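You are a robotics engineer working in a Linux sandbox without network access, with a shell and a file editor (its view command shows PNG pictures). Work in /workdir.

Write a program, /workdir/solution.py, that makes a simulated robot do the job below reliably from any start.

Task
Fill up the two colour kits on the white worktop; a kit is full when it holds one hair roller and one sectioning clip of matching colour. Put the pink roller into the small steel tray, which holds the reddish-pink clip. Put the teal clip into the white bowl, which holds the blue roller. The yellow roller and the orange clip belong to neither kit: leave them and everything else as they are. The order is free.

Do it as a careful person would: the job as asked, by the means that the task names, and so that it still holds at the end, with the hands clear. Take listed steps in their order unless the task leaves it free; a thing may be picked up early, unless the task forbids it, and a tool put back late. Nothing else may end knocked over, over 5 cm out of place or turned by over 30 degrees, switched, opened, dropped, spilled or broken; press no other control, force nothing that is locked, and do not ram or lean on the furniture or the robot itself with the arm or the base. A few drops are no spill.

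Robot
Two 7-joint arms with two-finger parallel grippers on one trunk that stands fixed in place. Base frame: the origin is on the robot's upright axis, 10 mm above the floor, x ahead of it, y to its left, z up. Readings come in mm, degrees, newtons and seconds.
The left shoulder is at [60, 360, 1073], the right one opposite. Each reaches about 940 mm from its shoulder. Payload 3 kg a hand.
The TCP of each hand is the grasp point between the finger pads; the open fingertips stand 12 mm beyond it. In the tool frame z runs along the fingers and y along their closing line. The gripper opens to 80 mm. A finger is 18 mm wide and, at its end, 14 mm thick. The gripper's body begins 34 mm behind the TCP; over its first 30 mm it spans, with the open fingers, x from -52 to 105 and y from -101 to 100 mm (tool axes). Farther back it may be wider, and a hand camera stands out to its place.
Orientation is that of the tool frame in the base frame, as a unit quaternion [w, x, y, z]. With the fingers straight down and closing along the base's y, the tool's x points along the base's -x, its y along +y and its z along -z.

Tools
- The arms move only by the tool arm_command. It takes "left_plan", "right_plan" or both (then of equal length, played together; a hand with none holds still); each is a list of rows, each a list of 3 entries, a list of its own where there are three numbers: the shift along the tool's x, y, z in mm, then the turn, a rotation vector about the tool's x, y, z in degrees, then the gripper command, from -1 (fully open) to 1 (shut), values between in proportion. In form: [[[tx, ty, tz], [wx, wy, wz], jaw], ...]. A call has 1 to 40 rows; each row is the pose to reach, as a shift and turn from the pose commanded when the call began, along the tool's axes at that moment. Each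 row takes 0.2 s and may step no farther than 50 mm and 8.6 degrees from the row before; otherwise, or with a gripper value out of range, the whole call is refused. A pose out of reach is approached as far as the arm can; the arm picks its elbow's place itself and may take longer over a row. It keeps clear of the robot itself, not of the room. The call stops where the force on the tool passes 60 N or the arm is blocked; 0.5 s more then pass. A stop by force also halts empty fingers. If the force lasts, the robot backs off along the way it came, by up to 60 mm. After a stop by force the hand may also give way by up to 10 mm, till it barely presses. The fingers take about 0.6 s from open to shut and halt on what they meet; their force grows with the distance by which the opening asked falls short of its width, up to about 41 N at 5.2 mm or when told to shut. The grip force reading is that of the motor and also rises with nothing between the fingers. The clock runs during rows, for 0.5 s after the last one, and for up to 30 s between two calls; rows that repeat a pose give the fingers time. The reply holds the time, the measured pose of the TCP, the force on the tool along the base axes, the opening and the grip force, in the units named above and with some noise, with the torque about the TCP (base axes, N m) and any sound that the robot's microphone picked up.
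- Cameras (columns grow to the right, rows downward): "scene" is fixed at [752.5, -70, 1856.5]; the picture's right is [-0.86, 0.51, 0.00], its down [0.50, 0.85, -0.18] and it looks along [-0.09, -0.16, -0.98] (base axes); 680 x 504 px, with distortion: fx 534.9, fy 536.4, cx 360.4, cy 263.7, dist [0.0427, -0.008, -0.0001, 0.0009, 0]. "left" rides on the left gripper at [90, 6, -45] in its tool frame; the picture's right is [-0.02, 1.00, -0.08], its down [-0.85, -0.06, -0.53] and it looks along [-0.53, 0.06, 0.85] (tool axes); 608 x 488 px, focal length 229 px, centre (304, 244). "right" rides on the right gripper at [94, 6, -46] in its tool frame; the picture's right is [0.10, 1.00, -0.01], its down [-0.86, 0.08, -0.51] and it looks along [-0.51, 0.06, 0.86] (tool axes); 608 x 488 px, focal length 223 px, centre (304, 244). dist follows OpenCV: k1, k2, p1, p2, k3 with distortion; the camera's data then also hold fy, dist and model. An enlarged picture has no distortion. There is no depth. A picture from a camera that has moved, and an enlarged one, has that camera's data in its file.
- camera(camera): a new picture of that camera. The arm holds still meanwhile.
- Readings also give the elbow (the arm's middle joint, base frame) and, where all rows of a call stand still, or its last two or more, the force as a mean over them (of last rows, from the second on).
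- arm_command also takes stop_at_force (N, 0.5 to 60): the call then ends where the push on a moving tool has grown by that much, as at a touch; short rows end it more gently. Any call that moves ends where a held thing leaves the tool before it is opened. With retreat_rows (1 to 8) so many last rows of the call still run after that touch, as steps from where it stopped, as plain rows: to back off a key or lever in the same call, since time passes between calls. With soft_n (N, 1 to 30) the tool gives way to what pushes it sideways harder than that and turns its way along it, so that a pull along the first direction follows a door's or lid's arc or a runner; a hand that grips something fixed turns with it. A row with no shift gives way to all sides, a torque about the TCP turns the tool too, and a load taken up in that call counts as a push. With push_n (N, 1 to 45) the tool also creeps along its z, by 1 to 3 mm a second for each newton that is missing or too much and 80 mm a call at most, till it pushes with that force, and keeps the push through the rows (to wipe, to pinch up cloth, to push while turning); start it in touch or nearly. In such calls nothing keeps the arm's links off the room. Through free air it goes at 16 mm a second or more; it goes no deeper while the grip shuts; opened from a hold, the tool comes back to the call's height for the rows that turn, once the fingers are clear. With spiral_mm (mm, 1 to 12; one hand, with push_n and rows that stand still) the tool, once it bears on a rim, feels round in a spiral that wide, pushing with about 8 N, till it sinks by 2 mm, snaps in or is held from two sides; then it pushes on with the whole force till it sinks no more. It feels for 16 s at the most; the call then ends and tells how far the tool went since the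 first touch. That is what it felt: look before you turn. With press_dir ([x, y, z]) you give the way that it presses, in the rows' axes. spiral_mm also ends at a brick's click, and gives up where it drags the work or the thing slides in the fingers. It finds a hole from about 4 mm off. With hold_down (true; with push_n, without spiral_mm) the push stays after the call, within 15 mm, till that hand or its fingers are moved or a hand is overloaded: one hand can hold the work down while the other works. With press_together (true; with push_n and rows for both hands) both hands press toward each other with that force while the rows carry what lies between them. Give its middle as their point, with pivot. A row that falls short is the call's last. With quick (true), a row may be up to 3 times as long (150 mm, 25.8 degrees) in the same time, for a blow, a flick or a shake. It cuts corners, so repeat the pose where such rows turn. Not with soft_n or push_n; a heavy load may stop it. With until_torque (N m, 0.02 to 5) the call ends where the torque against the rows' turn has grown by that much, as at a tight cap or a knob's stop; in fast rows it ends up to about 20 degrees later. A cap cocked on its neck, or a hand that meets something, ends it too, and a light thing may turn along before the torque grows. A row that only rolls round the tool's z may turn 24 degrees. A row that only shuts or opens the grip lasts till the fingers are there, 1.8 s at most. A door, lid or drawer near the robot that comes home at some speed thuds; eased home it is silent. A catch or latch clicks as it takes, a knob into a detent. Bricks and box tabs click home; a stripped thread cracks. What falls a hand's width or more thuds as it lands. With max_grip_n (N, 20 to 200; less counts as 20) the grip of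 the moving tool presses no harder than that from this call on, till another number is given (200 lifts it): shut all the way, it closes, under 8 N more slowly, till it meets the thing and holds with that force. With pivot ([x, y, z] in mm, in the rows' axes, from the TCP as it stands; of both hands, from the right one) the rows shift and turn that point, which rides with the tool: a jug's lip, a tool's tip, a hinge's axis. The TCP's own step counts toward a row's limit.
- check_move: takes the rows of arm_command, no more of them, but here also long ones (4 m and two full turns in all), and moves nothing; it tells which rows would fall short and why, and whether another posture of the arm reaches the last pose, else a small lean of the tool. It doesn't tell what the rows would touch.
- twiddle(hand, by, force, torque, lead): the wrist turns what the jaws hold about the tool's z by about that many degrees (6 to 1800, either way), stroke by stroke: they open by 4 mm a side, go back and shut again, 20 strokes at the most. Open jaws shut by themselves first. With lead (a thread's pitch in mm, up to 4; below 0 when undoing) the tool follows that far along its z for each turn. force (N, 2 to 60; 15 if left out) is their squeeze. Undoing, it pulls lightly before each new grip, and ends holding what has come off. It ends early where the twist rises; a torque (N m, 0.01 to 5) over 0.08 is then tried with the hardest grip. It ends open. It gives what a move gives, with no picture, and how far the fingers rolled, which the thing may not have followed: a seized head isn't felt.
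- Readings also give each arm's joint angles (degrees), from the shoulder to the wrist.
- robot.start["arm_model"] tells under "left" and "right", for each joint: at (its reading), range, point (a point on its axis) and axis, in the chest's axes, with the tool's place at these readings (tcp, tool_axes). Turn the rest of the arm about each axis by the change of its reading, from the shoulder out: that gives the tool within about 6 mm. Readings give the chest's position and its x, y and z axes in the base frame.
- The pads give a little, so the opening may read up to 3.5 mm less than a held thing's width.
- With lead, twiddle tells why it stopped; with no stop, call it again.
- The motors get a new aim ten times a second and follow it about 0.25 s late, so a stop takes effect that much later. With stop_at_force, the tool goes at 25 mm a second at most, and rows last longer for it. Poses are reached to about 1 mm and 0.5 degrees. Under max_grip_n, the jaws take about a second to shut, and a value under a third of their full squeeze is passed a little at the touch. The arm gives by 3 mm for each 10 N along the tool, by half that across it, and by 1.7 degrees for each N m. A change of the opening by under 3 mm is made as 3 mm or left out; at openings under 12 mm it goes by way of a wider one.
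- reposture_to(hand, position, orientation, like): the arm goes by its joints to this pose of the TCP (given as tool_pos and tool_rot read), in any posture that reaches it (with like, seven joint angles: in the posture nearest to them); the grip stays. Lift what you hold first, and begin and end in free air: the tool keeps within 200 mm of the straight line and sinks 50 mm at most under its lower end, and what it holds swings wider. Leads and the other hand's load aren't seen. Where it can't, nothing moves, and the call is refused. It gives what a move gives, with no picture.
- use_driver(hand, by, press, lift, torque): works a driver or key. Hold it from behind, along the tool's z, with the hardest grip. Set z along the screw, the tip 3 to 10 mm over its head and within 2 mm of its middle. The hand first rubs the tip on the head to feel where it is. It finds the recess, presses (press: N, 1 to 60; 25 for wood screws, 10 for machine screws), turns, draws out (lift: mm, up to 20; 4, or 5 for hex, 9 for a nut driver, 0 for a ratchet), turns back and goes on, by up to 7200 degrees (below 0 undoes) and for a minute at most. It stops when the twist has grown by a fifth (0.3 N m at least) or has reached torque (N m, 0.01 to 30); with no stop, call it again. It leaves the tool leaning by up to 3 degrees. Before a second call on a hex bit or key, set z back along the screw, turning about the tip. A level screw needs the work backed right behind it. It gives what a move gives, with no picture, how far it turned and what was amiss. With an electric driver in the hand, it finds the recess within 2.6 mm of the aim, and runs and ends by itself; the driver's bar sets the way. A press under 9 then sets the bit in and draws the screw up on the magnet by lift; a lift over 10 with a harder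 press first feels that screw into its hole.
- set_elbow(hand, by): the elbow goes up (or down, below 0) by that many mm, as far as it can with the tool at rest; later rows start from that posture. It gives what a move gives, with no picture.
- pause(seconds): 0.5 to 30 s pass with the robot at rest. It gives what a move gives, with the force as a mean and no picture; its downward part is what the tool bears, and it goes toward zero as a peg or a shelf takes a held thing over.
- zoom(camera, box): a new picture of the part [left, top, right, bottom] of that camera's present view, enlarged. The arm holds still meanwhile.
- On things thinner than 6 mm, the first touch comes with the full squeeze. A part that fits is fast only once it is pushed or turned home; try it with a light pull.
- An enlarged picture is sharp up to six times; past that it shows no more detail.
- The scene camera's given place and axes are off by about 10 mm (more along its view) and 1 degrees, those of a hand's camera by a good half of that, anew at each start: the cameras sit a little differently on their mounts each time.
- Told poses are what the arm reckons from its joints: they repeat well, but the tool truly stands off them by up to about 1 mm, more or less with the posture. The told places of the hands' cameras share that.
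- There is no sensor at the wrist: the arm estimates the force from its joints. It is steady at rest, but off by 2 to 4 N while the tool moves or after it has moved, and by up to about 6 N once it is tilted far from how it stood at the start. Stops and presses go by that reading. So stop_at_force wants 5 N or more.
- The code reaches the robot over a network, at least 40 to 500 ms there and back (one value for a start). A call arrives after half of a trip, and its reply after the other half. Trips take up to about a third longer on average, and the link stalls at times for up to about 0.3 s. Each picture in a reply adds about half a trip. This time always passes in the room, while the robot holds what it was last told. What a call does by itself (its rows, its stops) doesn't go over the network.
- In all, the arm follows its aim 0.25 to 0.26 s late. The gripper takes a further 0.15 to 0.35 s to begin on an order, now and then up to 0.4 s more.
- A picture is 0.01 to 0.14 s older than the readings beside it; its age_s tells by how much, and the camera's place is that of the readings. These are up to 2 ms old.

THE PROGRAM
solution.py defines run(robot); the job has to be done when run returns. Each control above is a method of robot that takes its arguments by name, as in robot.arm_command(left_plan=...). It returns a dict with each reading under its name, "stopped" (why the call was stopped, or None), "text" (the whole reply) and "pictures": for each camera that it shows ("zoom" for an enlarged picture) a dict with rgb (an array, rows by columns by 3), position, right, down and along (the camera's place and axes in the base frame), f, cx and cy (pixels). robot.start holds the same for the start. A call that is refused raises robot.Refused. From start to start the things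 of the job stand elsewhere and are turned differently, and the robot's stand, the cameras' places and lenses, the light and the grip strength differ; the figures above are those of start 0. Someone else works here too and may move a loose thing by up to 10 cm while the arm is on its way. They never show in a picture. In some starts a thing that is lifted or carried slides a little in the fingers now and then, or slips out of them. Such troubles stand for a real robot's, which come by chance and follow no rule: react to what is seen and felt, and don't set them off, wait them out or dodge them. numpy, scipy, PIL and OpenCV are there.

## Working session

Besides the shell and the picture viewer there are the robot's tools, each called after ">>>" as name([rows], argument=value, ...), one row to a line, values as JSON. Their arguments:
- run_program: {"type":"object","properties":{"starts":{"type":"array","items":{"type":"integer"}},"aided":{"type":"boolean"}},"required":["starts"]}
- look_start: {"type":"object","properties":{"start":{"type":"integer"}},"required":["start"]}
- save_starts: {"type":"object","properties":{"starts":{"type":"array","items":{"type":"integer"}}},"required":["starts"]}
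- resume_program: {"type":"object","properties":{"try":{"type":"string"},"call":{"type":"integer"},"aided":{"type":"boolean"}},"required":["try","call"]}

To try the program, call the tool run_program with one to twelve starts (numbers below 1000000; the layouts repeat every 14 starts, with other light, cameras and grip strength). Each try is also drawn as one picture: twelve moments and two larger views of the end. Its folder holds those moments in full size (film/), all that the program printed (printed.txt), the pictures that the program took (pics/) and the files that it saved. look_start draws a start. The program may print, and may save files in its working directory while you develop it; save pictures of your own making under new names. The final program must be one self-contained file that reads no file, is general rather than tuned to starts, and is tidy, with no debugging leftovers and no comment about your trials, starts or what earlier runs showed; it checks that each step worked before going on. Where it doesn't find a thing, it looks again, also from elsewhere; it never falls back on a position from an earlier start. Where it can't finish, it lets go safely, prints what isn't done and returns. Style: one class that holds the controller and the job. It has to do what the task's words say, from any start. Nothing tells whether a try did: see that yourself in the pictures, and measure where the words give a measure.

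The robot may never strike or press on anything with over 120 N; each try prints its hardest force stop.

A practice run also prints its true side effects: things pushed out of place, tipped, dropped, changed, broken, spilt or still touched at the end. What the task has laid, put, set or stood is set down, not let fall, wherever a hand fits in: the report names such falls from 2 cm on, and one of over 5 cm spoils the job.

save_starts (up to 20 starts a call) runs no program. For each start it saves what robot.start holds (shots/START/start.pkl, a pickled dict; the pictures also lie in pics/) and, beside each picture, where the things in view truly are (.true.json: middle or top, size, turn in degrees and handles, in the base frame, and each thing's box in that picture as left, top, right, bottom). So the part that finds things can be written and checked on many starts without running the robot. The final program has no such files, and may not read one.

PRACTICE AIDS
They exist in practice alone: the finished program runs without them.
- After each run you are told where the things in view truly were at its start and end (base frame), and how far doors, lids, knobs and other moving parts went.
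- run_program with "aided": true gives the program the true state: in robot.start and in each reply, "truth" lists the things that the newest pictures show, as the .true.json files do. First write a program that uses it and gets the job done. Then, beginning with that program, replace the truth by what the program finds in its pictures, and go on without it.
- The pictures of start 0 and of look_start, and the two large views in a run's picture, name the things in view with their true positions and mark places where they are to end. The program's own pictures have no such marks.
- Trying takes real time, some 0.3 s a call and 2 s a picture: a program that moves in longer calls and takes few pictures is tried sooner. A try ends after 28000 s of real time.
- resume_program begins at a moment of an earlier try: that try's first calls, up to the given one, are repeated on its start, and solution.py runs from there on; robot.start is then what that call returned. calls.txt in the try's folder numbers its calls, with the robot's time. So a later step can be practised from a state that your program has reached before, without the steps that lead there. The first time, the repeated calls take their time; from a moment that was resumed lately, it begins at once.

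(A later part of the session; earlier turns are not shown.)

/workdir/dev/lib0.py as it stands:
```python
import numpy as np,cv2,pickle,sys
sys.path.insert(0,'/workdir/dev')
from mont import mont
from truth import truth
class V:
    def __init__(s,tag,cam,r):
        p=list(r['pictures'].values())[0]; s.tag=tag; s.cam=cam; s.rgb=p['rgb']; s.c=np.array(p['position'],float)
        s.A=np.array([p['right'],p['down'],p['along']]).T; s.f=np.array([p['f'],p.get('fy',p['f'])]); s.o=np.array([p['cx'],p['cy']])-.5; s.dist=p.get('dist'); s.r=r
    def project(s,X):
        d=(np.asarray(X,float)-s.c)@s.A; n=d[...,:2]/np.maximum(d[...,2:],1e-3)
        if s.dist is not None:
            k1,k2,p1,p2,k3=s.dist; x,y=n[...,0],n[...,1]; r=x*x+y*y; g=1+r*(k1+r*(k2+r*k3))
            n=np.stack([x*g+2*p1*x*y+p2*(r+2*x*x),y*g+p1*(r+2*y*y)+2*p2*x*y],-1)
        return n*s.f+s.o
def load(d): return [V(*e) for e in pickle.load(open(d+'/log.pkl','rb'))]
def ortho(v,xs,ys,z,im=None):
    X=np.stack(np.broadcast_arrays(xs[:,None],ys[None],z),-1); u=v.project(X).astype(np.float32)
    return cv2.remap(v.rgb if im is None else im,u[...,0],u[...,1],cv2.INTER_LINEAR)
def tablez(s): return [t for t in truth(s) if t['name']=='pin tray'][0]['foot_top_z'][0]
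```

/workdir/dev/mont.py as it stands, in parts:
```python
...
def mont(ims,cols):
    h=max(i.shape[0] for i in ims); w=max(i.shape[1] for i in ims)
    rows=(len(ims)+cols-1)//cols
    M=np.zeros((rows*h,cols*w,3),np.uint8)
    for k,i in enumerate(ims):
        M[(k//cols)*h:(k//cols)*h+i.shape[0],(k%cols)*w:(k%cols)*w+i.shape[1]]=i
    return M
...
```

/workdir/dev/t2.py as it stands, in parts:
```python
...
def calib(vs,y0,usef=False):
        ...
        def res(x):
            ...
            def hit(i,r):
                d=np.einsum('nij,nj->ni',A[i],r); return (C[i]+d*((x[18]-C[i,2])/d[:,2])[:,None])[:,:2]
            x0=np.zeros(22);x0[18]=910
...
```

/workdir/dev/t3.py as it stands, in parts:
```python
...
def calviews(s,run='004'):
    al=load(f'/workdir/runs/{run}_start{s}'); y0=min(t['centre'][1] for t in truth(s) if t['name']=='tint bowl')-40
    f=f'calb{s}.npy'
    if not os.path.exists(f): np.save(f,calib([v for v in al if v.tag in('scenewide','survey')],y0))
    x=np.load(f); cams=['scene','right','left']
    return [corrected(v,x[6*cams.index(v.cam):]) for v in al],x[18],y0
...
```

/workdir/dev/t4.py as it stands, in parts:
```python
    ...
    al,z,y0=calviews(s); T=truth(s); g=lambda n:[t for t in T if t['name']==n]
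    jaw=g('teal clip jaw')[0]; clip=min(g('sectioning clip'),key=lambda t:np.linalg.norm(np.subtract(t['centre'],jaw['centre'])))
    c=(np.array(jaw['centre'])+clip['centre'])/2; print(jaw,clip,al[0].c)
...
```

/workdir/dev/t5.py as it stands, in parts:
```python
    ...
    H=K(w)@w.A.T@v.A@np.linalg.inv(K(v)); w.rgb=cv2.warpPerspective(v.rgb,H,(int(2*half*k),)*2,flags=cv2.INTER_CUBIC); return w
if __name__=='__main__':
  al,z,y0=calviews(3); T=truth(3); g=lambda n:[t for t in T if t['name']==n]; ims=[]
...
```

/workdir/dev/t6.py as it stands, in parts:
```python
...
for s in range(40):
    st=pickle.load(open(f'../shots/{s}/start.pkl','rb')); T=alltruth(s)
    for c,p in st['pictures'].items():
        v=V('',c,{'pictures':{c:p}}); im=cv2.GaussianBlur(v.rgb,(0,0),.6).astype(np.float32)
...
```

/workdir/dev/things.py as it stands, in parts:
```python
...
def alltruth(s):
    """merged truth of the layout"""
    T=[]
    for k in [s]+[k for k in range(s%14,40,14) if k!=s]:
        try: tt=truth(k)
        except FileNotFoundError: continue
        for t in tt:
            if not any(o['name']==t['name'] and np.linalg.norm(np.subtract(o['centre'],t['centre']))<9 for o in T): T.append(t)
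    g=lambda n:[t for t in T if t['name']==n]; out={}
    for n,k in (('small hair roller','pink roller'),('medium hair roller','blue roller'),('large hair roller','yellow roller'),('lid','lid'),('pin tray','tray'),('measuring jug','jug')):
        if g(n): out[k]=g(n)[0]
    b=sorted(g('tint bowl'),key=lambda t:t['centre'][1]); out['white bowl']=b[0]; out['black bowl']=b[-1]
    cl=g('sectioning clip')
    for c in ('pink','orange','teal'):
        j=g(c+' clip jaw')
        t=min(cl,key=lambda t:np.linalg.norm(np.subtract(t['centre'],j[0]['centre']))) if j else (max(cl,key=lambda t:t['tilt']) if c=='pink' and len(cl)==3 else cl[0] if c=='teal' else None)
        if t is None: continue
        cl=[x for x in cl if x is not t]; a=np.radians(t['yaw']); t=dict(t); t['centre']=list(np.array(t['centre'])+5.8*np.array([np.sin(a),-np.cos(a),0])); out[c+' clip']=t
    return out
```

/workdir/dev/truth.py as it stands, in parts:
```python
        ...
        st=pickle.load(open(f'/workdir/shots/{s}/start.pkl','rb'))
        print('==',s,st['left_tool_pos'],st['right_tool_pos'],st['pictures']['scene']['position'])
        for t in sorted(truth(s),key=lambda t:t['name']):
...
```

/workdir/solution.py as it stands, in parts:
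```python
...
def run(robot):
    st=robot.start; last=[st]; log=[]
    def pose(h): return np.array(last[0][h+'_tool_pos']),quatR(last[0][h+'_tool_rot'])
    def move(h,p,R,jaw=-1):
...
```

```bash
cd /workdir/dev; cat > p1.py <<'E'
"""Fill two colour kits: the pink roller goes into the steel tray, the teal clip into the white bowl.

The cameras are first calibrated against each other on the grain of the worktop. Shape models are
then fitted to the pictures, and each grasp is chosen together with its set-down so that the hand
is in reach and clear of everything. Lengths are in mm, angles in degrees, poses are 4 x 4 matrices.
"""
from collections import namedtuple
from itertools import combinations, product

import cv2
import numpy as np
from scipy.ndimage import map_coordinates
from scipy.optimize import least_squares, minimize
from scipy.spatial.transform import Rotation

View = namedtuple("View", "camera pose focal centre grey hsv seen")
Grid = namedtuple("Grid", "origin step size")
Shape = namedtuple("Shape", "parts skin core shell stances")
Kind = namedtuple("Kind", "shape hue spread heights")
Match = namedtuple("Match", "pose score weight")
Plan = namedtuple("Plan", "cost hand grasp")

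UP = np.array([0.0, 0.0, 1.0])


# ---------------------------------------------------------------- geometry

def frame(shift=(0, 0, 0), turn=(0, 0, 0)):
    """The pose with this position and this rotation vector."""
    pose = np.eye(4)
    pose[:3, :3] = Rotation.from_rotvec(turn, degrees=True).as_matrix()
    pose[:3, 3] = shift
    return pose


def nudged(pose, shift=(0, 0, 0), turn=(0, 0, 0)):
    """The pose shifted along the base axes and turned about its own origin."""
    return frame(pose[:3, 3] + shift, turn) @ frame(-pose[:3, 3]) @ pose


def carried(poses, points):
    """Points given in one pose, or in each of many, in the parent frame."""
    return points @ np.swapaxes(poses[..., :3, :3], -1, -2) + poses[..., None, :3, 3]


def turn_of(pose):
    return Rotation.from_matrix(pose[:3, :3]).as_rotvec(degrees=True)


def length(vectors):
    return np.linalg.norm(vectors, axis=-1)


def unit(vectors):
    return vectors / np.maximum(length(vectors), 1e-9)[..., None]


def circle(radius, z, count=24):
    angle = np.linspace(0, 2 * np.pi, count, endpoint=False)
    return np.c_[radius * np.cos(angle), radius * np.sin(angle), np.full(count, z)]


def oblong(x0, x1, y0, y1, z):
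    return np.array([[x0, y0, z], [x1, y0, z], [x1, y1, z], [x0, y1, z]], float)


def skin_of(parts, step):
    """Points all over the surface of parts, each a list of cross-sections with matching corners."""
    points = []
    for part in parts:
        sections = [0 * part[0] + part[0].mean(0), *part, 0 * part[-1] + part[-1].mean(0)]
        for first, second in zip(sections, sections[1:]):
            for loop in np.linspace(first, second, int(length(second - first).max() / step) + 2)[1:]:
                for a, b in zip(loop, np.roll(loop, 1, axis=0)):
                    points.extend(np.linspace(a, b, int(length(b - a) / step) + 1, endpoint=False))
    return np.unique(np.round(points, 2), axis=0)


def grid_over(middle, half, step):
    half = np.broadcast_to(half, 2)
    return Grid(np.asarray(middle[:2]) - half, step, tuple(int(2 * h / step) + 1 for h in half))


def cells_of(grid, points):
    """Rows and columns of the cells under the points."""
    cells = np.rint((points[..., :2] - grid.origin) / grid.step).astype(int)
    return np.clip(cells[..., 0], 0, grid.size[0] - 1), np.clip(cells[..., 1], 0, grid.size[1] - 1)


# ---------------------------------------------------------------- the things

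def cylinder_shape(radius, half):
    """A cylinder along its x axis, which may lie or stand."""
    def sections(r, places, count):
        return [circle(r, x, count)[:, [2, 0, 1]] for x in places]

    parts = [sections(radius, (-half, half), 32)]
    core = np.vstack(sections(0.65 * radius, np.linspace(-0.85, 0.85, 5) * half, 6))
    shell = np.vstack(sections(radius + 5, np.linspace(-0.8, 0.8, 4) * half, 8)
                      + sections(0.6 * radius, (-half - 6, half + 6), 6))
    stances = [frame(turn=(0, 90, 0))] + [frame(turn=(0, 0, yaw)) for yaw in range(0, 180, 15)]
    return Shape(parts, skin_of(parts, 2), core, shell, np.array(stances))


def clip_shape():
    """A sectioning clip: its tip toward -x, its two handles toward +x, its hinge along z."""
    def section(x, y0, y1, half):
        return oblong(y0, y1, -half, half, x)[:, [2, 0, 1]]

    parts = [[section(-53.5, -2.6, 2.6, 4.5), section(-38, -4.2, 4.2, 5.5),
              section(-20, -5.5, 5.5, 6.3), section(20, -6.3, 6.3, 6.5)]]
    parts += [[section(20, 3.3 * s, 6.3 * s, 6.5), section(53, 10.5 * s, 13.5 * s, 6)] for s in (-1, 1)]
    core = [(x, 0, z) for x in range(-48, 25, 8) for z in (-2, 2)]
    core += [(x, s * 0.225 * x, 0) for x in (30, 40, 50) for s in (-1, 1)]
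    shell = [(x, s * (11 + max(0.08 * x, 0.17 * x)), 0) for x in range(-50, 51, 10) for s in (-1, 1)]
    shell += [(-60, 0, 0), (50, 0, 0), (58, 0, 0)]
    stances = [frame(turn=(0, 0, yaw)) @ frame(turn=turn) for yaw in range(0, 360, 8)
               for turn in ((0, 0, 0), (0, 18, 0), (0, -18, 0), (90, 0, 0))]
    return Shape(parts, skin_of(parts, 2), np.array(core), np.array(shell), np.array(stances))


def tray_loop(inset, z):
    """The tray's rounded outline, so far inside its outer edge."""
    arc = circle(14 - inset, z, 20)
    corners = ((41, 26, 0), (-41, 26, 0), (-41, -26, 0), (41, -26, 0))
    return np.vstack([np.roll(arc, -5 * k, axis=0)[:6] + corner for k, corner in enumerate(corners)])


ROLLER, CLIP = "pink roller", "teal clip"
CLIP_SHAPE = clip_shape()
KINDS = {
    ROLLER: Kind(cylinder_shape(12.7, 31.5), 338, 28, (4, 75)),
    CLIP: Kind(CLIP_SHAPE, 182, 26, (3, 75)),
    "pink clip": Kind(CLIP_SHAPE, 345, 24, (3, 45)),
    "orange clip": Kind(CLIP_SHAPE, 26, 15, (3, 20)),
    "blue roller": Kind(cylinder_shape(16.7, 31.5), 210, 20, (14, 40)),
    "yellow roller": Kind(cylinder_shape(20.7, 31.5), 54, 16, (16, 36)),
    "bottle cap": Kind(cylinder_shape(17.5, 9), 336, 24, (138, 168)),
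}
TRAY_RIMS = [tray_loop(0.5, 19.5)]
BOWL_RIMS = [circle(66, 60, 72)]
JUG_RIMS = [circle(50, 2, 48), circle(56, 145, 48)]
WORK_MIDDLE, WORK_HALF = (780, 0), (330, 560)


# ---------------------------------------------------------------- pictures

def blurred(image, sigma):
    return cv2.GaussianBlur(image, (0, 0), sigma)


def make_view(camera, picture):
    """A picture with its told pose, its log brightness and its colours balanced on the white things."""
    pose = frame(picture["position"])
    pose[:3, :3] = np.c_[picture["right"], picture["down"], picture["along"]]
    rgb = np.asarray(picture["rgb"], np.float32)
    smooth = blurred(rgb, 0.9) + 1
    top = smooth.max(axis=2)
    pale = (top < 245) & (smooth.min(axis=2) > 0.7 * top)
    if pale.any():
        whites = smooth[pale & (top >= np.median(top[pale]))]
        smooth /= np.median(whites / whites.mean(axis=1, keepdims=True), axis=0)
    return View(camera, pose, picture["f"], np.array([picture["cx"], picture["cy"]]) - 0.5,
                np.log(blurred(rgb.mean(axis=2), 0.6) + 8), cv2.cvtColor(smooth, cv2.COLOR_RGB2HSV),
                np.ones(top.shape, np.float32))


def project(view, points):
    local = (points - view.pose[:3, 3]) @ view.pose[:3, :3]
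    return local[..., :2] / np.maximum(local[..., 2:], 1) * view.focal + view.centre


def pixel_size(view, point):
    return max((point - view.pose[:3, 3]) @ view.pose[:3, 2], 1) / view.focal


def fill_hull(image, pixels, value):
    hull = cv2.convexHull(np.rint(np.clip(pixels, -20000, 20000) * 8).astype(np.int32))
    cv2.fillConvexPoly(image, hull, value, shift=3)


def masked(view, solids):
    """The view without what lies behind these convex solids or above the horizon."""
    rows, columns = np.indices(view.seen.shape)
    rays = np.dstack([columns - view.centre[0], rows - view.centre[1], np.full(rows.shape, view.focal)])
    seen = view.seen * (unit(rays) @ view.pose[2, :3] < -0.1)
    for points in solids:
        ahead = points[(points - view.pose[:3, 3]) @ view.pose[:3, 2] > 8]
        if len(ahead) > 2:
            fill_hull(seen, project(view, ahead), 0)
    return view._replace(seen=cv2.erode(seen, np.ones((7, 7), np.uint8)))


def resampled(view, image, corner, across, down, size):
    """The image as it falls on a flat raster in space, given by its corner and its two steps."""
    lens = np.array([[view.focal, 0, view.centre[0]], [0, view.focal, view.centre[1]], [0, 0, 1]])
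    warp = lens @ view.pose[:3, :3].T @ np.c_[across, down, corner - view.pose[:3, 3]]
    return cv2.warpPerspective(image, warp, size[::-1], flags=cv2.INTER_LINEAR | cv2.WARP_INVERSE_MAP)


def levelled(view, image, grid, z):
    return resampled(view, image, np.r_[grid.origin, z], (0, grid.step, 0), (grid.step, 0, 0), grid.size)


def colour_mask(view, kind):
    hue, saturation, value = cv2.split(view.hsv)
    near = np.abs((hue - kind.hue + 180) % 360 - 180) < kind.spread
    return (near & (saturation > 0.17) & (saturation * value > 6)).astype(np.float32)


# ---------------------------------------------------------------- calibration

def grain_pairs(views, z, reach):
    """Patches of the worktop's grain found in two views: both indices and both rays, camera axes."""
    grid, half = grid_over(WORK_MIDDLE, (290, 430), 1), 22
    grains, valid = [], []
    for view in views:
        flat = levelled(view, view.grey, grid, z)
        grain = blurred(flat, 1) - blurred(flat, 3.5)
        grains.append(grain / np.sqrt(blurred(grain * grain, 5) + 0.002 ** 2))
        valid.append(cv2.erode(levelled(view, view.seen, grid, z), np.ones((2 * half + 9,) * 2)) > 0.9)
    edge, pairs = half + reach, []
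    spots = list(product(*(range(edge, n - edge, 2 * half) for n in grid.size)))
    for (a, b), (i, j) in product(combinations(range(len(views)), 2), spots):
        if not (valid[a][i, j] and valid[b][i, j]) or np.allclose(views[a].pose, views[b].pose):
            continue
        score = cv2.matchTemplate(grains[b][i - edge:i + edge, j - edge:j + edge],
                                  grains[a][i - half:i + half, j - half:j + half], cv2.TM_CCOEFF_NORMED)
        p, q = np.unravel_index(score.argmax(), score.shape)
        peak = score[p, q]
        if peak < 0.35 or min(p, q) == 0 or max(p, q) == 2 * reach:
            continue
        fine = [(after - before) / (4 * peak - 2 * after - 2 * before + 1e-9)
                for before, after in (score[[p - 1, p + 1], q], score[p, [q - 1, q + 1]])]
        score[max(p - 3, 0):p + 4, max(q - 3, 0):q + 4] = 0
        if score.max() < 0.65 * peak:
            here = np.r_[grid.origin + (i, j), z]
            there = here + (p + fine[0] - reach, q + fine[1] - reach, 0)
            pairs.append([a, b, *((here - views[a].pose[:3, 3]) @ views[a].pose[:3, :3]),
                          *((there - views[b].pose[:3, 3]) @ views[b].pose[:3, :3])])
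    return np.array(pairs).reshape(-1, 8)


def calibrate(views, guess):
    """How each camera really sits on its mount, and the worktop's height; None if the views disagree."""
    spread = np.array([10, 10, 20, 1, 1, 1] + [5, 5, 5, 0.6, 0.6, 0.6] * 2 + [30])

    def unpack(x):
        x = x * spread
        mounts = {camera: frame(x[6 * k:6 * k + 3], x[6 * k + 3:6 * k + 6])
                  for k, camera in enumerate(("scene", "left", "right"))}
        return mounts, guess + x[18]

    def misses(x, pairs):
        mounts, z = unpack(x)
        poses = np.array([view.pose @ mounts[view.camera] for view in views])
        spots = []
        for index, rays in ((pairs[:, 0], pairs[:, 2:5]), (pairs[:, 1], pairs[:, 5:8])):
            pose = poses[index.astype(int)]
            ray = np.einsum("nij,nj->ni", pose[:, :3, :3], rays)
            spots.append(pose[:, :2, 3] + ray[:, :2] * (z - pose[:, 2, 3:]) / ray[:, 2:])
        return np.r_[(spots[0] - spots[1]).ravel(), x]

    x = np.zeros(len(spread))
    for reach in (50, 7):
        mounts, z = unpack(x)
        pairs = grain_pairs([view._replace(pose=view.pose @ mounts[view.camera]) for view in views], z, reach)
        if len(pairs) < 30:
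            return None
        for loss, scale in (("soft_l1", 2), ("cauchy", 0.7)):
            x = least_squares(misses, x, args=(pairs,), loss=loss, f_scale=scale, max_nfev=60).x
    return unpack(x) if np.median(np.abs(misses(x, pairs))) < 1 else None


# ---------------------------------------------------------------- finding things

def close_up(view, mask, point, half):
    """A small view aimed at the point, its colour mask, and the signed distance to the mask's edge."""
    distance = length(point - view.pose[:3, 3])
    along = unit(point - view.pose[:3, 3])
    across = unit(np.cross(view.pose[:3, 1], along))
    down = np.cross(along, across)
    step = np.clip(0.7 * pixel_size(view, point), 0.4, 0.8)
    middle = int(half / step)
    raster = (point - middle * step * (across + down), step * across, step * down, (2 * middle + 1,) * 2)
    inside = (resampled(view, mask, *raster) > 0.5).astype(np.uint8)
    inside = cv2.morphologyEx(inside, cv2.MORPH_CLOSE, np.ones((2 * int(2 / step) + 1,) * 2, np.uint8))
    for contour in cv2.findContours(inside, cv2.RETR_LIST, cv2.CHAIN_APPROX_SIMPLE)[0]:
        if cv2.contourArea(contour) * step ** 2 < 900:
            cv2.drawContours(inside, [contour], 0, 1, cv2.FILLED)
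    gap = cv2.distanceTransform(1 - inside, cv2.DIST_L2, 5) - cv2.distanceTransform(inside, cv2.DIST_L2, 5)
    gap = blurred(np.clip((gap - 0.5 * np.sign(gap)) * step, -30, 30), 1)
    pose = view.pose.copy()
    pose[:3, :3] = np.c_[across, down, along]
    small = view._replace(pose=pose, focal=distance / step, centre=np.full(2, middle),
                          seen=resampled(view, view.seen, *raster))
    return small, inside, gap


def sampled(image, pixels):
    return map_coordinates(image, pixels.T[::-1], order=1, mode="nearest")


def silhouette(view, shape, pose):
    """The shape's area in the view, the seen points of its outline, and what share of it they are."""
    area = np.zeros(view.seen.shape, np.uint8)
    for part in shape.parts:
        fill_hull(area, project(view, carried(pose, np.vstack(part))), 1)
    pixels = project(view, carried(pose, shape.skin))
    depth = sampled(cv2.distanceTransform(area, cv2.DIST_L2, 3), pixels)
    outer = np.flatnonzero(depth < 1.6)
    outer = outer[np.argsort(depth[outer])]
    outer = outer[np.unique(pixels[outer] // 5 @ (1, 10000), return_index=True)[1]]
    seen = sampled(view.seen, pixels[outer]) > 0.9
    return area, shape.skin[outer[seen]], seen.sum() / max(len(seen), 1)


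def fit(kind, views, start, freedom, masks=None):
    """Move a shape from a starting pose till its outline lies on the edge of its colour in the views.

    The columns of freedom are the motions allowed (shift, turn), each as large as is to be expected.
    """
    masks = masks or [colour_mask(view, kind) for view in views]
    half = length(kind.shape.skin).max() + 35
    shots = [close_up(view, mask, start[:3, 3], half) for view, mask in zip(views, masks)
             if unit(start[:3, 3] - view.pose[:3, 3]) @ view.pose[:3, 2] > 0.3]
    shots = [shot for shot in shots if shot[0].seen.any()]

    def pose_at(x):
        return nudged(start, *np.split(freedom @ x, 2))

    def misses(x, outlines):
        pose = pose_at(x)
        return np.concatenate([x] + [sampled(gap, project(view, carried(pose, outline)))
                                     for (view, _, gap), outline in zip(shots, outlines)])

    x = np.zeros(freedom.shape[1])
    for scale in (3, 1.5, 0.7):
        outlines = [silhouette(view, kind.shape, pose_at(x))[1] for view, _, _ in shots]
        for _ in range(6):
            miss = misses(x, outlines)
            slope = np.array([(misses(x + 0.02 * e, outlines) - miss) / 0.02 for e in np.eye(len(x))])
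            weight = 1 / (1 + (miss / scale) ** 2)
            weight[:len(x)] = 1
            x -= np.linalg.solve(slope * weight @ slope.T, slope * weight @ miss)
    pose, total, weight = pose_at(x), 0, 0
    for view, inside, gap in shots:
        area, outline, share = silhouette(view, kind.shape, pose)
        if len(outline):
            cover = (area * view.seen * inside).sum() / max((area * view.seen).sum(), 1)
            total += share * cover * np.mean(np.abs(sampled(gap, project(view, carried(pose, outline)))) < 1.8)
            weight += share
    return Match(pose, total / max(weight, 0.2), weight)


def find(kind, views, table):
    """Search the worktop for a coloured thing: the views vote on where it is, the best spots are fitted."""
    grid, shape = grid_over(WORK_MIDDLE, WORK_HALF, 3), kind.shape
    levels = table + np.arange(kind.heights[0] - 18, kind.heights[1] + 24, grid.step)
    masks = [colour_mask(view, kind) for view in views]
    layers = [np.dstack([blurred(mask, 1) * view.seen, view.seen]) for view, mask in zip(views, masks)]
    sums = np.array([sum(levelled(view, layer, grid, z) for view, layer in zip(views, layers)) for z in levels])
    votes = (sums[..., 0] / (sums[..., 1] + 0.5)) ** 2
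    cells = np.argwhere(votes > 0.15)
    cells = cells[cells.sum(axis=1) % 2 == 0]
    spots = np.c_[grid.origin + cells[:, 1:] * grid.step, levels[cells[:, 0]]]
    spots = spots[(spots[:, 2] >= table + kind.heights[0]) & (spots[:, 2] <= table + kind.heights[1])]

    def vote(offsets):
        points = spots[:, None] + offsets
        level = np.clip(np.rint((points[..., 2] - levels[0]) / grid.step).astype(int), 0, len(levels) - 1)
        return votes[(level, *cells_of(grid, points))].mean(axis=1)

    spots = spots[np.argsort(2 * vote(circle(36, 0, 12)) - vote(circle(3, 0, 4)))[:3000]]
    scores = np.array([vote(carried(stance, shape.core)) - vote(carried(stance, shape.shell))
                       for stance in shape.stances])
    best = Match(None, 0, 0)
    for _ in range(5):
        if not scores.size or scores.max() < 0.05 or best.score > 0.7:
            break
        stance, spot = np.unravel_index(scores.argmax(), scores.shape)
        match = fit(kind, views, frame(spots[spot]) @ shape.stances[stance], np.diag([4, 4, 3, 8, 8, 8]), masks)
        match = match._replace(score=match.score * match.weight / (match.weight + 0.5))
        best = max(best, match, key=lambda m: m.score)
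        alike = shape.stances[:, :3, 0] @ shape.stances[stance, :3, 0] > 0.9
        scores[np.ix_(alike, length(spots - spots[spot]) < 20)] = 0
    return best


def edge_field(views, grid, z):
    """Where the views agree on an edge at height z, as a complex number of twice its normal's angle."""
    total, count = 0, 0
    for view in views:
        flat = levelled(view, view.grey, grid, z)
        seen = cv2.erode(levelled(view, view.seen, grid, z), np.ones((5, 5), np.uint8))
        slope = (cv2.Sobel(flat, -1, 0, 1) + 1j * cv2.Sobel(flat, -1, 1, 0)) / (8 * grid.step)
        power = np.abs(slope) ** 2
        total = total + seen * slope ** 2 / (0.5 * power + blurred(power, 3 / grid.step) + 0.006 ** 2)
        count = count + seen
    return total / (count + 0.5), count


def rim_points(loop):
    """Evenly spaced points of a closed outline, and the factors that pick its edges from an edge field."""
    closed = np.vstack([loop, loop[:1]]) @ (1, 1j, 0)
    way = np.r_[0, np.cumsum(np.abs(np.diff(closed)))]
    points = np.interp(np.linspace(0, way[-1], 160, endpoint=False), way, closed)
    return points, -np.exp(-2j * np.angle(np.roll(points, 1) - np.roll(points, -1)))


def fit_rims(rims, views, start):
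    """Slide and turn a vessel on the worktop till its rims lie on edges in the views."""
    grid = grid_over(start[:2, 3], 90, 0.8)
    fields = [(*edge_field(views, grid, start[2, 3] + rim[0, 2]), *rim_points(rim)) for rim in rims]

    def match_at(x):
        pose = nudged(start, (x[0], x[1], 0), (0, 0, x[2]))
        spin, scores, weights = pose[0, 0] + 1j * pose[1, 0], [], []
        for field, count, points, factors in fields:
            cells = (points * spin + (pose[:2, 3] - grid.origin) @ (1, 1j)) / grid.step
            pixels = np.c_[cells.imag, cells.real]
            scores.append((sampled(field, pixels) * factors / spin ** 2).real)
            weights.append(sampled(count, pixels))
        return Match(pose, np.mean(scores) / max(np.minimum(weights, 1).mean(), 0.2), np.mean(weights))

    x = max(product(range(-3, 4), range(-3, 4), (-3, -1.5, 0, 1.5, 3)), key=lambda x: match_at(x).score)
    simplex = x + 0.7 * np.vstack([np.zeros(3), np.eye(3)])
    return match_at(minimize(lambda x: -match_at(x).score, x, method="Nelder-Mead",
                             options={"initial_simplex": simplex, "xatol": 0.05}).x)


def find_rims(rims, views, table, yaws=(0,), taken=()):
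    """Search the worktop for a vessel with these rims, away from the poses that others have taken."""
    grid, half = grid_over(WORK_MIDDLE, WORK_HALF, 2), 36
    scores = np.zeros((len(yaws), *grid.size))
    for rim in rims:
        field = edge_field(views, grid, table + rim[0, 2])[0]
        points, factors = rim_points(rim)
        for score, spin in zip(scores, np.exp(1j * np.radians(yaws))):
            cells = points * spin / grid.step + half * (1 + 1j)
            kernel = np.zeros((2 * half + 1,) * 2, complex)
            np.add.at(kernel, (np.rint(cells.real).astype(int), np.rint(cells.imag).astype(int)), factors / spin ** 2)
            score += cv2.filter2D(field.real, -1, kernel.real, borderType=cv2.BORDER_CONSTANT)
            score -= cv2.filter2D(field.imag, -1, kernel.imag, borderType=cv2.BORDER_CONSTANT)
    spots = grid.origin + np.moveaxis(np.indices(grid.size), 0, -1) * grid.step
    for pose in taken:
        scores[:, length(spots - pose[:2, 3]) < 95] = 0
    yaw, row, column = np.unravel_index(scores.argmax(), scores.shape)
    return fit_rims(rims, views, frame(np.r_[spots[row, column], table], (0, 0, yaws[yaw])))


# ---------------------------------------------------------------- the hand

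def finger_parts(opening):
    return [[oblong(-w, w, s * opening / 2, s * (opening / 2 + thick), z)
             for w, thick, z in ((9, 14, 12), (10.5, 26, -26), (10.5, 26, -34))] for s in (-1, 1)]


PALM = [oblong(-20, 20, -101, 101, -34), oblong(-30, 30, -104, 104, -100)]
BACK_BOX = [oblong(-52, -20, -25, 25, z) for z in (-34, -80)]
CAMERA_BOX = [oblong(76, 106, -14, 26, -34), oblong(72, 120, -14, 26, -58), oblong(30, 110, -14, 26, -85)]
WRIST = [circle(90, -105), circle(140, -165)]
E
cat > t7.py <<'E'
import time,pickle,sys
from p1 import *
from things import alltruth,tablez
np.set_printoptions(precision=1,suppress=True,linewidth=200)
def quatT(p,q):
    T=frame(p); T[:3,:3]=Rotation.from_quat([q[1],q[2],q[3],q[0]]).as_matrix(); return T
def report(n,m,T,t):
    if m.pose is None: print('  ',n,'none'); return
    P=m.pose; yaw=np.degrees(np.arctan2(P[1,0],P[0,0])); tilt=np.degrees(np.arcsin(P[2,0]))
    if n in T:
        per=360 if 'clip' in n else 180
        print('   %-14s'%n,P[:3,3]-T[n]['centre'],'dyaw %.1f'%((yaw-T[n]['yaw']+per/2)%per-per/2),'tilt %.1f/%d'%(tilt,T[n]['tilt']),'score %.2f w %.1f %.1fs'%(m.score,m.weight,time.time()-t))
    else: print('   %-14s'%n,'at',P[:3,3],'score %.2f w %.1f'%(m.score,m.weight))
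def analyse(views,z,T):
    for n,k in KINDS.items():
        t=time.time(); report(n,find(k,views,z),T,t)
    t=time.time(); tr=find_rims(TRAY_RIMS,views,z,range(0,180,4)); report('tray',tr,T,t)
    t=time.time(); a=find_rims(BOWL_RIMS,views,z); b=find_rims(BOWL_RIMS,views,z,taken=[a.pose]); a,b=sorted([a,b],key=lambda m:m.pose[1,3]); report('white bowl',a,T,t); report('black bowl',b,T,t)
    j=find_rims(JUG_RIMS,views,z,taken=[a.pose,b.pose,tr.pose]); report('jug',j,T,t)
if __name__=='__main__':
  for s in map(int,sys.argv[1:]):
    st=pickle.load(open(f'../shots/{s}/start.pkl','rb')); T=alltruth(s)
    mount={h:np.linalg.inv(quatT(st[h+'_tool_pos'],st[h+'_tool_rot']))@make_view(h,st['pictures'][h]).pose for h in('left','right')}
    raw=[make_view(c,list(r['pictures'].values())[0]) for tag,c,r in pickle.load(open(f'../runs/004_start{s}/log.pkl','rb')) if tag in('scenewide','survey')]
    sol=[[carried(v.pose@np.linalg.inv(mount[v.camera]),skin_of([p],15)) for p in finger_parts(80)+[PALM]] if v.camera!='scene' else [] for v in raw]
    t=time.time(); M,z=calibrate([masked(v,o) for v,o in zip(raw,sol)],910); print(s,'dz %.2f'%(z-tablez(s)),'%.1fs'%(time.time()-t))
    views=[masked(v._replace(pose=v.pose@M[v.camera]),o) for v,o in zip(raw,sol)]
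    analyse(views,z,T)
E
python3 t7.py 2 3 9 11 12 13
```

```text
2 dz 1.06 4.3s
   pink roller    [0.6 0.2 1.1] dyaw 66.8 tilt -89.3/90 score 0.91 w 11.0 0.8s
   teal clip      [ 1.1 -0.2  1.8] dyaw -0.2 tilt 2.0/1 score 0.55 w 10.5 1.8s
   pink clip      [-1.6  1.6  2.1] dyaw 0.4 tilt -9.9/11 score 0.58 w 11.0 1.7s
   orange clip    [0.3 0.3 0.4] dyaw 0.1 tilt -0.5/1 score 0.78 w 9.8 1.2s
   blue roller    [0.9 0.  2.1] dyaw -0.0 tilt 0.6/0 score 0.81 w 11.6 0.5s
   yellow roller  at [882.9  -9.2 931.4] score 0.87 w 9.8
   bottle cap     at [ 796.2  312.9 1060.7] score 0.63 w 4.4
   tray           [ 3.1  1.9 -8.9] dyaw -0.2 tilt 0.0/0 score 0.55 w 11.3 0.8s
   white bowl     [  1.5   0.8 -29.9] dyaw -16.6 tilt 0.0/0 score 0.75 w 11.4 0.2s
   black bowl     [  0.1   0.4 -29.9] dyaw -7.2 tilt 0.0/0 score 0.87 w 10.0 0.2s
   jug            at [957.7 236.5 909.1] score 0.30 w 5.7
3 dz 0.22 4.5s
   pink roller    [-0.   0.5  1.4] dyaw 1.9 tilt 1.5/0 score 0.79 w 9.6 0.8s
   teal clip      [ 0.3 -1.4  2.1] dyaw -0.2 tilt 1.0/1 score 0.62 w 10.8 1.7s
   pink clip      [-0.4  0.5  1.8] dyaw -0.2 tilt -10.6/11 score 0.56 w 11.0 1.8s
   orange clip    [-0.5 -0.2  1.8] dyaw -0.0 tilt -0.0/1 score 0.87 w 9.5 1.3s
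   blue roller    [0.2 0.1 1.8] dyaw 0.0 tilt 0.3/0 score 0.87 w 12.0 0.5s
   yellow roller  at [888.1 109.5 933.7] score 0.75 w 10.1
   bottle cap     at [ 739.1  324.9 1061. ] score 0.63 w 6.0
   tray           [ 2.3  1.9 -9.8] dyaw 0.0 tilt 0.0/0 score 0.54 w 11.0 0.9s
   white bowl     [  1.4   0.8 -29.8] dyaw -21.0 tilt 0.0/0 score 0.75 w 11.7 0.2s
   black bowl     [ -0.8   1.6 -29.8] dyaw -4.2 tilt 0.0/0 score 0.80 w 10.0 0.2s
   jug            [-10.9 -10.2 -71.8] dyaw -41.3 tilt 0.0/0 score 0.23 w 8.3 0.4s
9 dz 0.31 4.1s
   pink roller    [ 0.4 -0.2  0.9] dyaw -58.3 tilt -88.8/90 score 0.89 w 10.1 1.2s
   teal clip      [ 0.4  0.6 -0.1] dyaw 0.3 tilt 0.0/1 score 0.67 w 11.4 1.2s
   pink clip      [-2.   1.1  3.9] dyaw 1.9 tilt -7.2/11 score 0.54 w 11.0 1.7s
   orange clip    [0.7 0.7 0.3] dyaw 0.2 tilt -0.0/1 score 0.70 w 10.4 0.6s
   blue roller    [0.6 0.2 0.4] dyaw 0.0 tilt -1.0/0 score 0.86 w 12.0 0.5s
   yellow roller  at [986.1  -3.3 931.4] score 0.83 w 7.5
   bottle cap     at [ 818.2  276.6 1060.4] score 0.73 w 3.8
   tray           [ 2.4 -1.6 -9.7] dyaw 1.3 tilt 0.0/0 score 0.53 w 11.1 0.9s
   white bowl     [  1.2   0.8 -30.7] dyaw -1.8 tilt 0.0/0 score 0.78 w 11.7 0.2s
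   black bowl     [  0.1   0.5 -30.7] dyaw -5.6 tilt 0.0/0 score 0.85 w 10.1 0.2s
   jug            at [980.7 201.5 909.3] score 0.28 w 5.2
11 dz 0.26 3.8s
   pink roller    [ 0.2 -2.4  1.6] dyaw 1.5 tilt -87.1/90 score 0.85 w 7.9 0.9s
   teal clip      [-1.1  0.1  1.3] dyaw 0.4 tilt -0.0/1 score 0.78 w 10.8 1.6s
   pink clip      [-0.7 -1.   0.9] dyaw 0.9 tilt -11.8/11 score 0.71 w 11.0 1.5s
   orange clip    [-0.7 -0.8  0.4] dyaw 0.2 tilt -0.0/1 score 0.82 w 8.9 1.4s
   blue roller    [0.9 0.4 1.2] dyaw -0.0 tilt -0.7/0 score 0.86 w 11.9 0.6s
   yellow roller  at [ 913.4 -248.9  926.1] score 0.77 w 10.6
   bottle cap     at [ 806.9   40.2 1055. ] score 0.80 w 7.0
   tray           [ 1.8 -0.2 -9.7] dyaw 0.3 tilt 0.0/0 score 0.61 w 11.2 0.9s
   white bowl     [  1.8   0.5 -29.7] dyaw -4.0 tilt 0.0/0 score 0.66 w 11.4 0.2s
   black bowl     [ -1.2   2.5 -29.7] dyaw 6.6 tilt 0.0/0 score 0.59 w 8.7 0.2s
   jug            at [983.2  63.8 903.3] score 0.22 w 4.5
12 dz 0.56 4.3s
   pink roller    [0.2 0.2 0.9] dyaw -45.8 tilt -89.5/90 score 0.92 w 10.2 0.8s
   teal clip      [ 0.4  1.  -0.2] dyaw 0.4 tilt -0.4/1 score 0.80 w 9.8 1.3s
   pink clip      [-1.8  0.8  3.1] dyaw 0.6 tilt -8.3/11 score 0.53 w 10.7 1.9s
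   orange clip    [0.1 0.6 0.6] dyaw -0.1 tilt -0.3/1 score 0.88 w 10.8 1.3s
   blue roller    [ 0.5 -0.   1. ] dyaw 0.1 tilt 0.6/0 score 0.71 w 11.5 0.6s
   yellow roller  at [1022.6   33.5  936.8] score 0.79 w 6.1
   bottle cap     at [ 896.5  314.1 1065.7] score 0.45 w 3.1
   tray           [ 2.3 -0.3 -9.4] dyaw 0.3 tilt 0.0/0 score 0.57 w 10.8 0.8s
   white bowl     [  1.4   0.7 -30.4] dyaw 9.1 tilt 0.0/0 score 0.79 w 10.4 0.2s
   black bowl     [  1.1   1.2 -30.4] dyaw -2.9 tilt 0.0/0 score 0.74 w 10.0 0.2s
   jug            at [971.8 209.  914.6] score 0.25 w 5.2
13 dz 0.15 4.1s
   pink roller    [-1.8 -1.3  1.1] dyaw -0.6 tilt -6.3/3 score 0.88 w 9.2 0.9s
   teal clip      [-0.6  1.6  2.2] dyaw 0.1 tilt 0.0/1 score 0.76 w 11.0 1.3s
   pink clip      [-0.8  0.6  2. ] dyaw -0.3 tilt -11.2/11 score 0.56 w 11.0 1.8s
   orange clip    [-1.3  0.2  1.1] dyaw -0.1 tilt -0.5/1 score 0.88 w 10.2 1.4s
   blue roller    at [807.9   7.4 928.4] score 0.80 w 11.1
   yellow roller  at [1003.4  -76.3  927.3] score 0.76 w 7.0
   bottle cap     at [ 862.5  174.4 1057.3] score 0.70 w 4.3
   tray           [ 1.5 -0.1 -9.9] dyaw -0.9 tilt 0.0/0 score 0.60 w 11.0 0.9s
   white bowl     [  2.1   0.8 -29.9] dyaw 19.4 tilt 0.0/0 score 0.65 w 10.7 0.2s
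   black bowl     [  2.5   3.  -29.9] dyaw 0.9 tilt 0.0/0 score 0.55 w 9.6 0.2s
   jug            at [998.3 184.7 905.1] score 0.18 w 4.1
```

```bash
cd /workdir/dev; cat > t8.py <<'E'
from t7 import *
import os
def getviews(s):
    st=pickle.load(open(f'../shots/{s}/start.pkl','rb'))
    mount={h:np.linalg.inv(quatT(st[h+'_tool_pos'],st[h+'_tool_rot']))@make_view(h,st['pictures'][h]).pose for h in('left','right')}
    raw=[make_view(c,list(r['pictures'].values())[0]) for tag,c,r in pickle.load(open(f'../runs/004_start{s}/log.pkl','rb')) if tag in('scenewide','survey','tray')]
    sol=[[carried(v.pose@np.linalg.inv(mount[v.camera]),skin_of([p],15)) for p in finger_parts(80)+[PALM]] if v.camera!='scene' else [] for v in raw]
    if not os.path.exists(f'M{s}.pkl'): pickle.dump(calibrate([masked(v,o) for v,o in zip(raw,sol)],910),open(f'M{s}.pkl','wb'))
    M,z=pickle.load(open(f'M{s}.pkl','rb'))
    return [masked(v._replace(pose=v.pose@M[v.camera]),o) for v,o in zip(raw,sol)],z
if __name__=='__main__':
  from mont import mont
  ims=[]
  for s in (2,9,12):
    views,z=getviews(s); t=alltruth(s)['tray']; P=frame([*t['centre'][:2],z+20],(0,0,t['yaw']))
    for i in (2,3,5,7,12):
        v=views[i]; k=2.6
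        o=resampled(v,v.grey,P[:3,3]-70*P[:3,0]+52*P[:3,1],P[:3,0]/k,-P[:3,1]/k,(int(104*k),int(140*k)))
        o=np.dstack([np.clip(np.exp(o)-8,0,255).astype(np.uint8)]*3).copy()
        for p in rim_points(tray_loop(0,0))[0][::3]: o[round((52-p.imag)*k),round((70+p.real)*k)]=(0,0,255); 
        ims.append(o)
  cv2.imwrite('a.png',mont(ims,5))
E
python3 t8.py
```

```text
(no output)
```

View /workdir/dev/a.png

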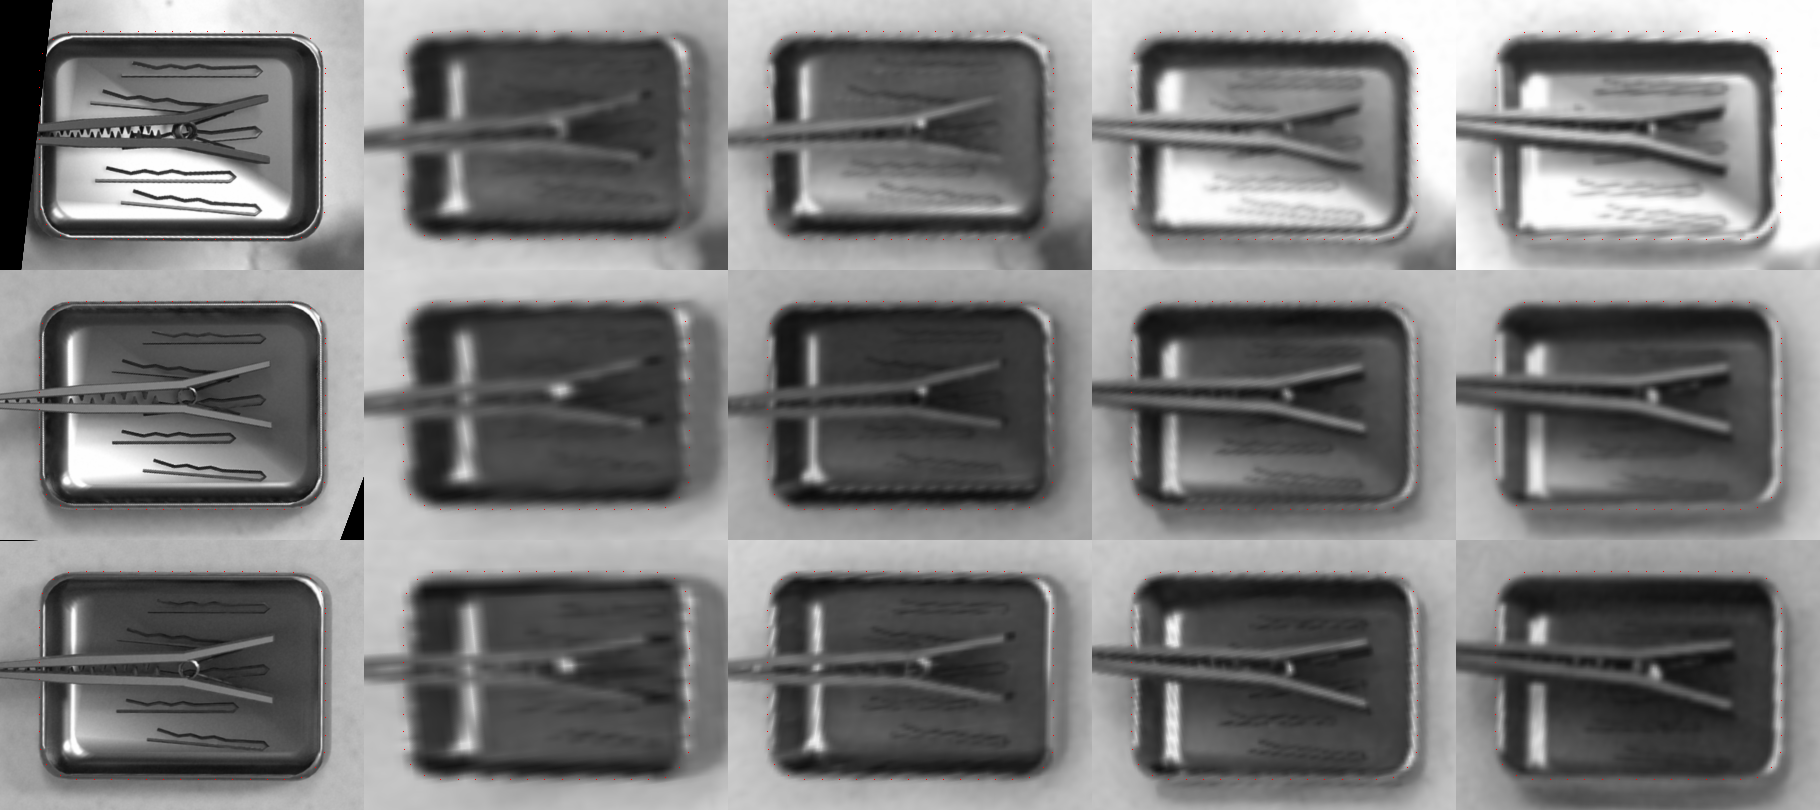

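```bash
cd /workdir/dev; cat > t9.py <<'E'
from t8 import *
import p1
D={s:getviews(s) for s in (2,3,9,11,12,13)}
ef=p1.edge_field
for bl in (0,1.2):
  def e2(v,g,z):
    f,c=ef(v,g,z)
    return (blurred(f.real,bl/g.step)+1j*blurred(f.imag,bl/g.step) if bl else f),c
  p1.edge_field=e2
  for ins,zz in ((1.3,19),(2,19),(2,20),(2.7,19)):
    E=[]
    for s,(views,z) in D.items():
        t=alltruth(s)['tray']; m=fit_rims([tray_loop(ins,zz)],views,frame([t['centre'][0]+.5,t['centre'][1]-.5,z],(0,0,t['yaw']+.7)))
        E.append([*(m.pose[:2,3]-t['centre'][:2]),(np.degrees(np.arctan2(m.pose[1,0],m.pose[0,0]))-t['yaw']+90)%180-90,m.score])
    print(bl,ins,zz,np.mean(E,0).round(2).tolist(),np.std(E,0).round(2).tolist())
p1.edge_field=ef
for s,(views,z) in D.items():
    tk=[]
    for r,y in ((TRAY_RIMS,range(0,180,4)),(BOWL_RIMS,(0,)),(BOWL_RIMS,(0,)),(JUG_RIMS,(0,))): tk.append(find_rims(r,views,z,y,tk).pose)
    print(s,[(round(m.score,2),round(m.weight,1),m.pose[:2,3]) for m in (find_rims(JUG_RIMS,views,z,(0,),tk),find_rims(BOWL_RIMS,views,z,(0,),tk),find_rims(TRAY_RIMS,views,z,range(0,180,4),tk))])
E
python3 t9.py | sed 's/np.float..//g;s/array//g'
```

```text
0 1.3 19 [1.51, -0.81, 0.09, 0.67] [0.5, 1.15, 0.63, 0.03]
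0 2 19 [0.64, -0.42, 0.03, 0.81] [0.48, 0.85, 0.33, 0.05]
0 2 20 [0.37, -0.28, 0.08, 0.8] [0.53, 0.79, 0.36, 0.05]
0 2.7 19 [0.33, -0.38, -0.05, 0.85] [0.37, 0.89, 0.38, 0.02]
1.2 1.3 19 [1.34, -0.41, -0.01, 0.57] [0.65, 0.86, 0.39, 0.02]
1.2 2 19 [0.76, -0.41, -0.05, 0.63] [0.46, 0.91, 0.35, 0.01]
1.2 2 20 [0.4, -0.19, 0.01, 0.62] [0.49, 0.84, 0.32, 0.02]
1.2 2.7 19 [0.43, -0.49, -0.07, 0.64] [0.4, 0.97, 0.32, 0.02]
2 [((0.15), (2.4), ([1034.9, -305.5])), ((0.16), (2.3), ([ 795. , -491.1])), ((0.33), (3.5), ([613.8, 536.4]))]
3 [((0.15), (3.8), ([ 716.3, -327.2])), ((0.14), (2.4), ([ 979.8, -475.6])), ((0.19), (5.1), ([722.5, 549.9]))]
9 [((0.15), (2.1), ([1026.6, -345.5])), ((0.14), (3.5), ([712.4, 485.5])), ((0.3), (3.4), ([816. , 522.9]))]
11 [((0.13), (4.4), ([ 665.9, -527.6])), ((0.15), (3.4), ([821.6, 294.2])), ((0.32), (4.0), ([781.1, 433. ]))]
12 [((0.11), (7.7), ([ 730.4, -191.8])), ((0.15), (6.9), ([973.9,  97.2])), ((0.27), (9.2), ([ 708. , -192.1]))]
13 [((0.13), (3.6), ([ 722., -409.])), ((0.13), (3.3), ([764. , 409.7])), ((0.35), (3.2), ([668.7, 500.9]))]
```

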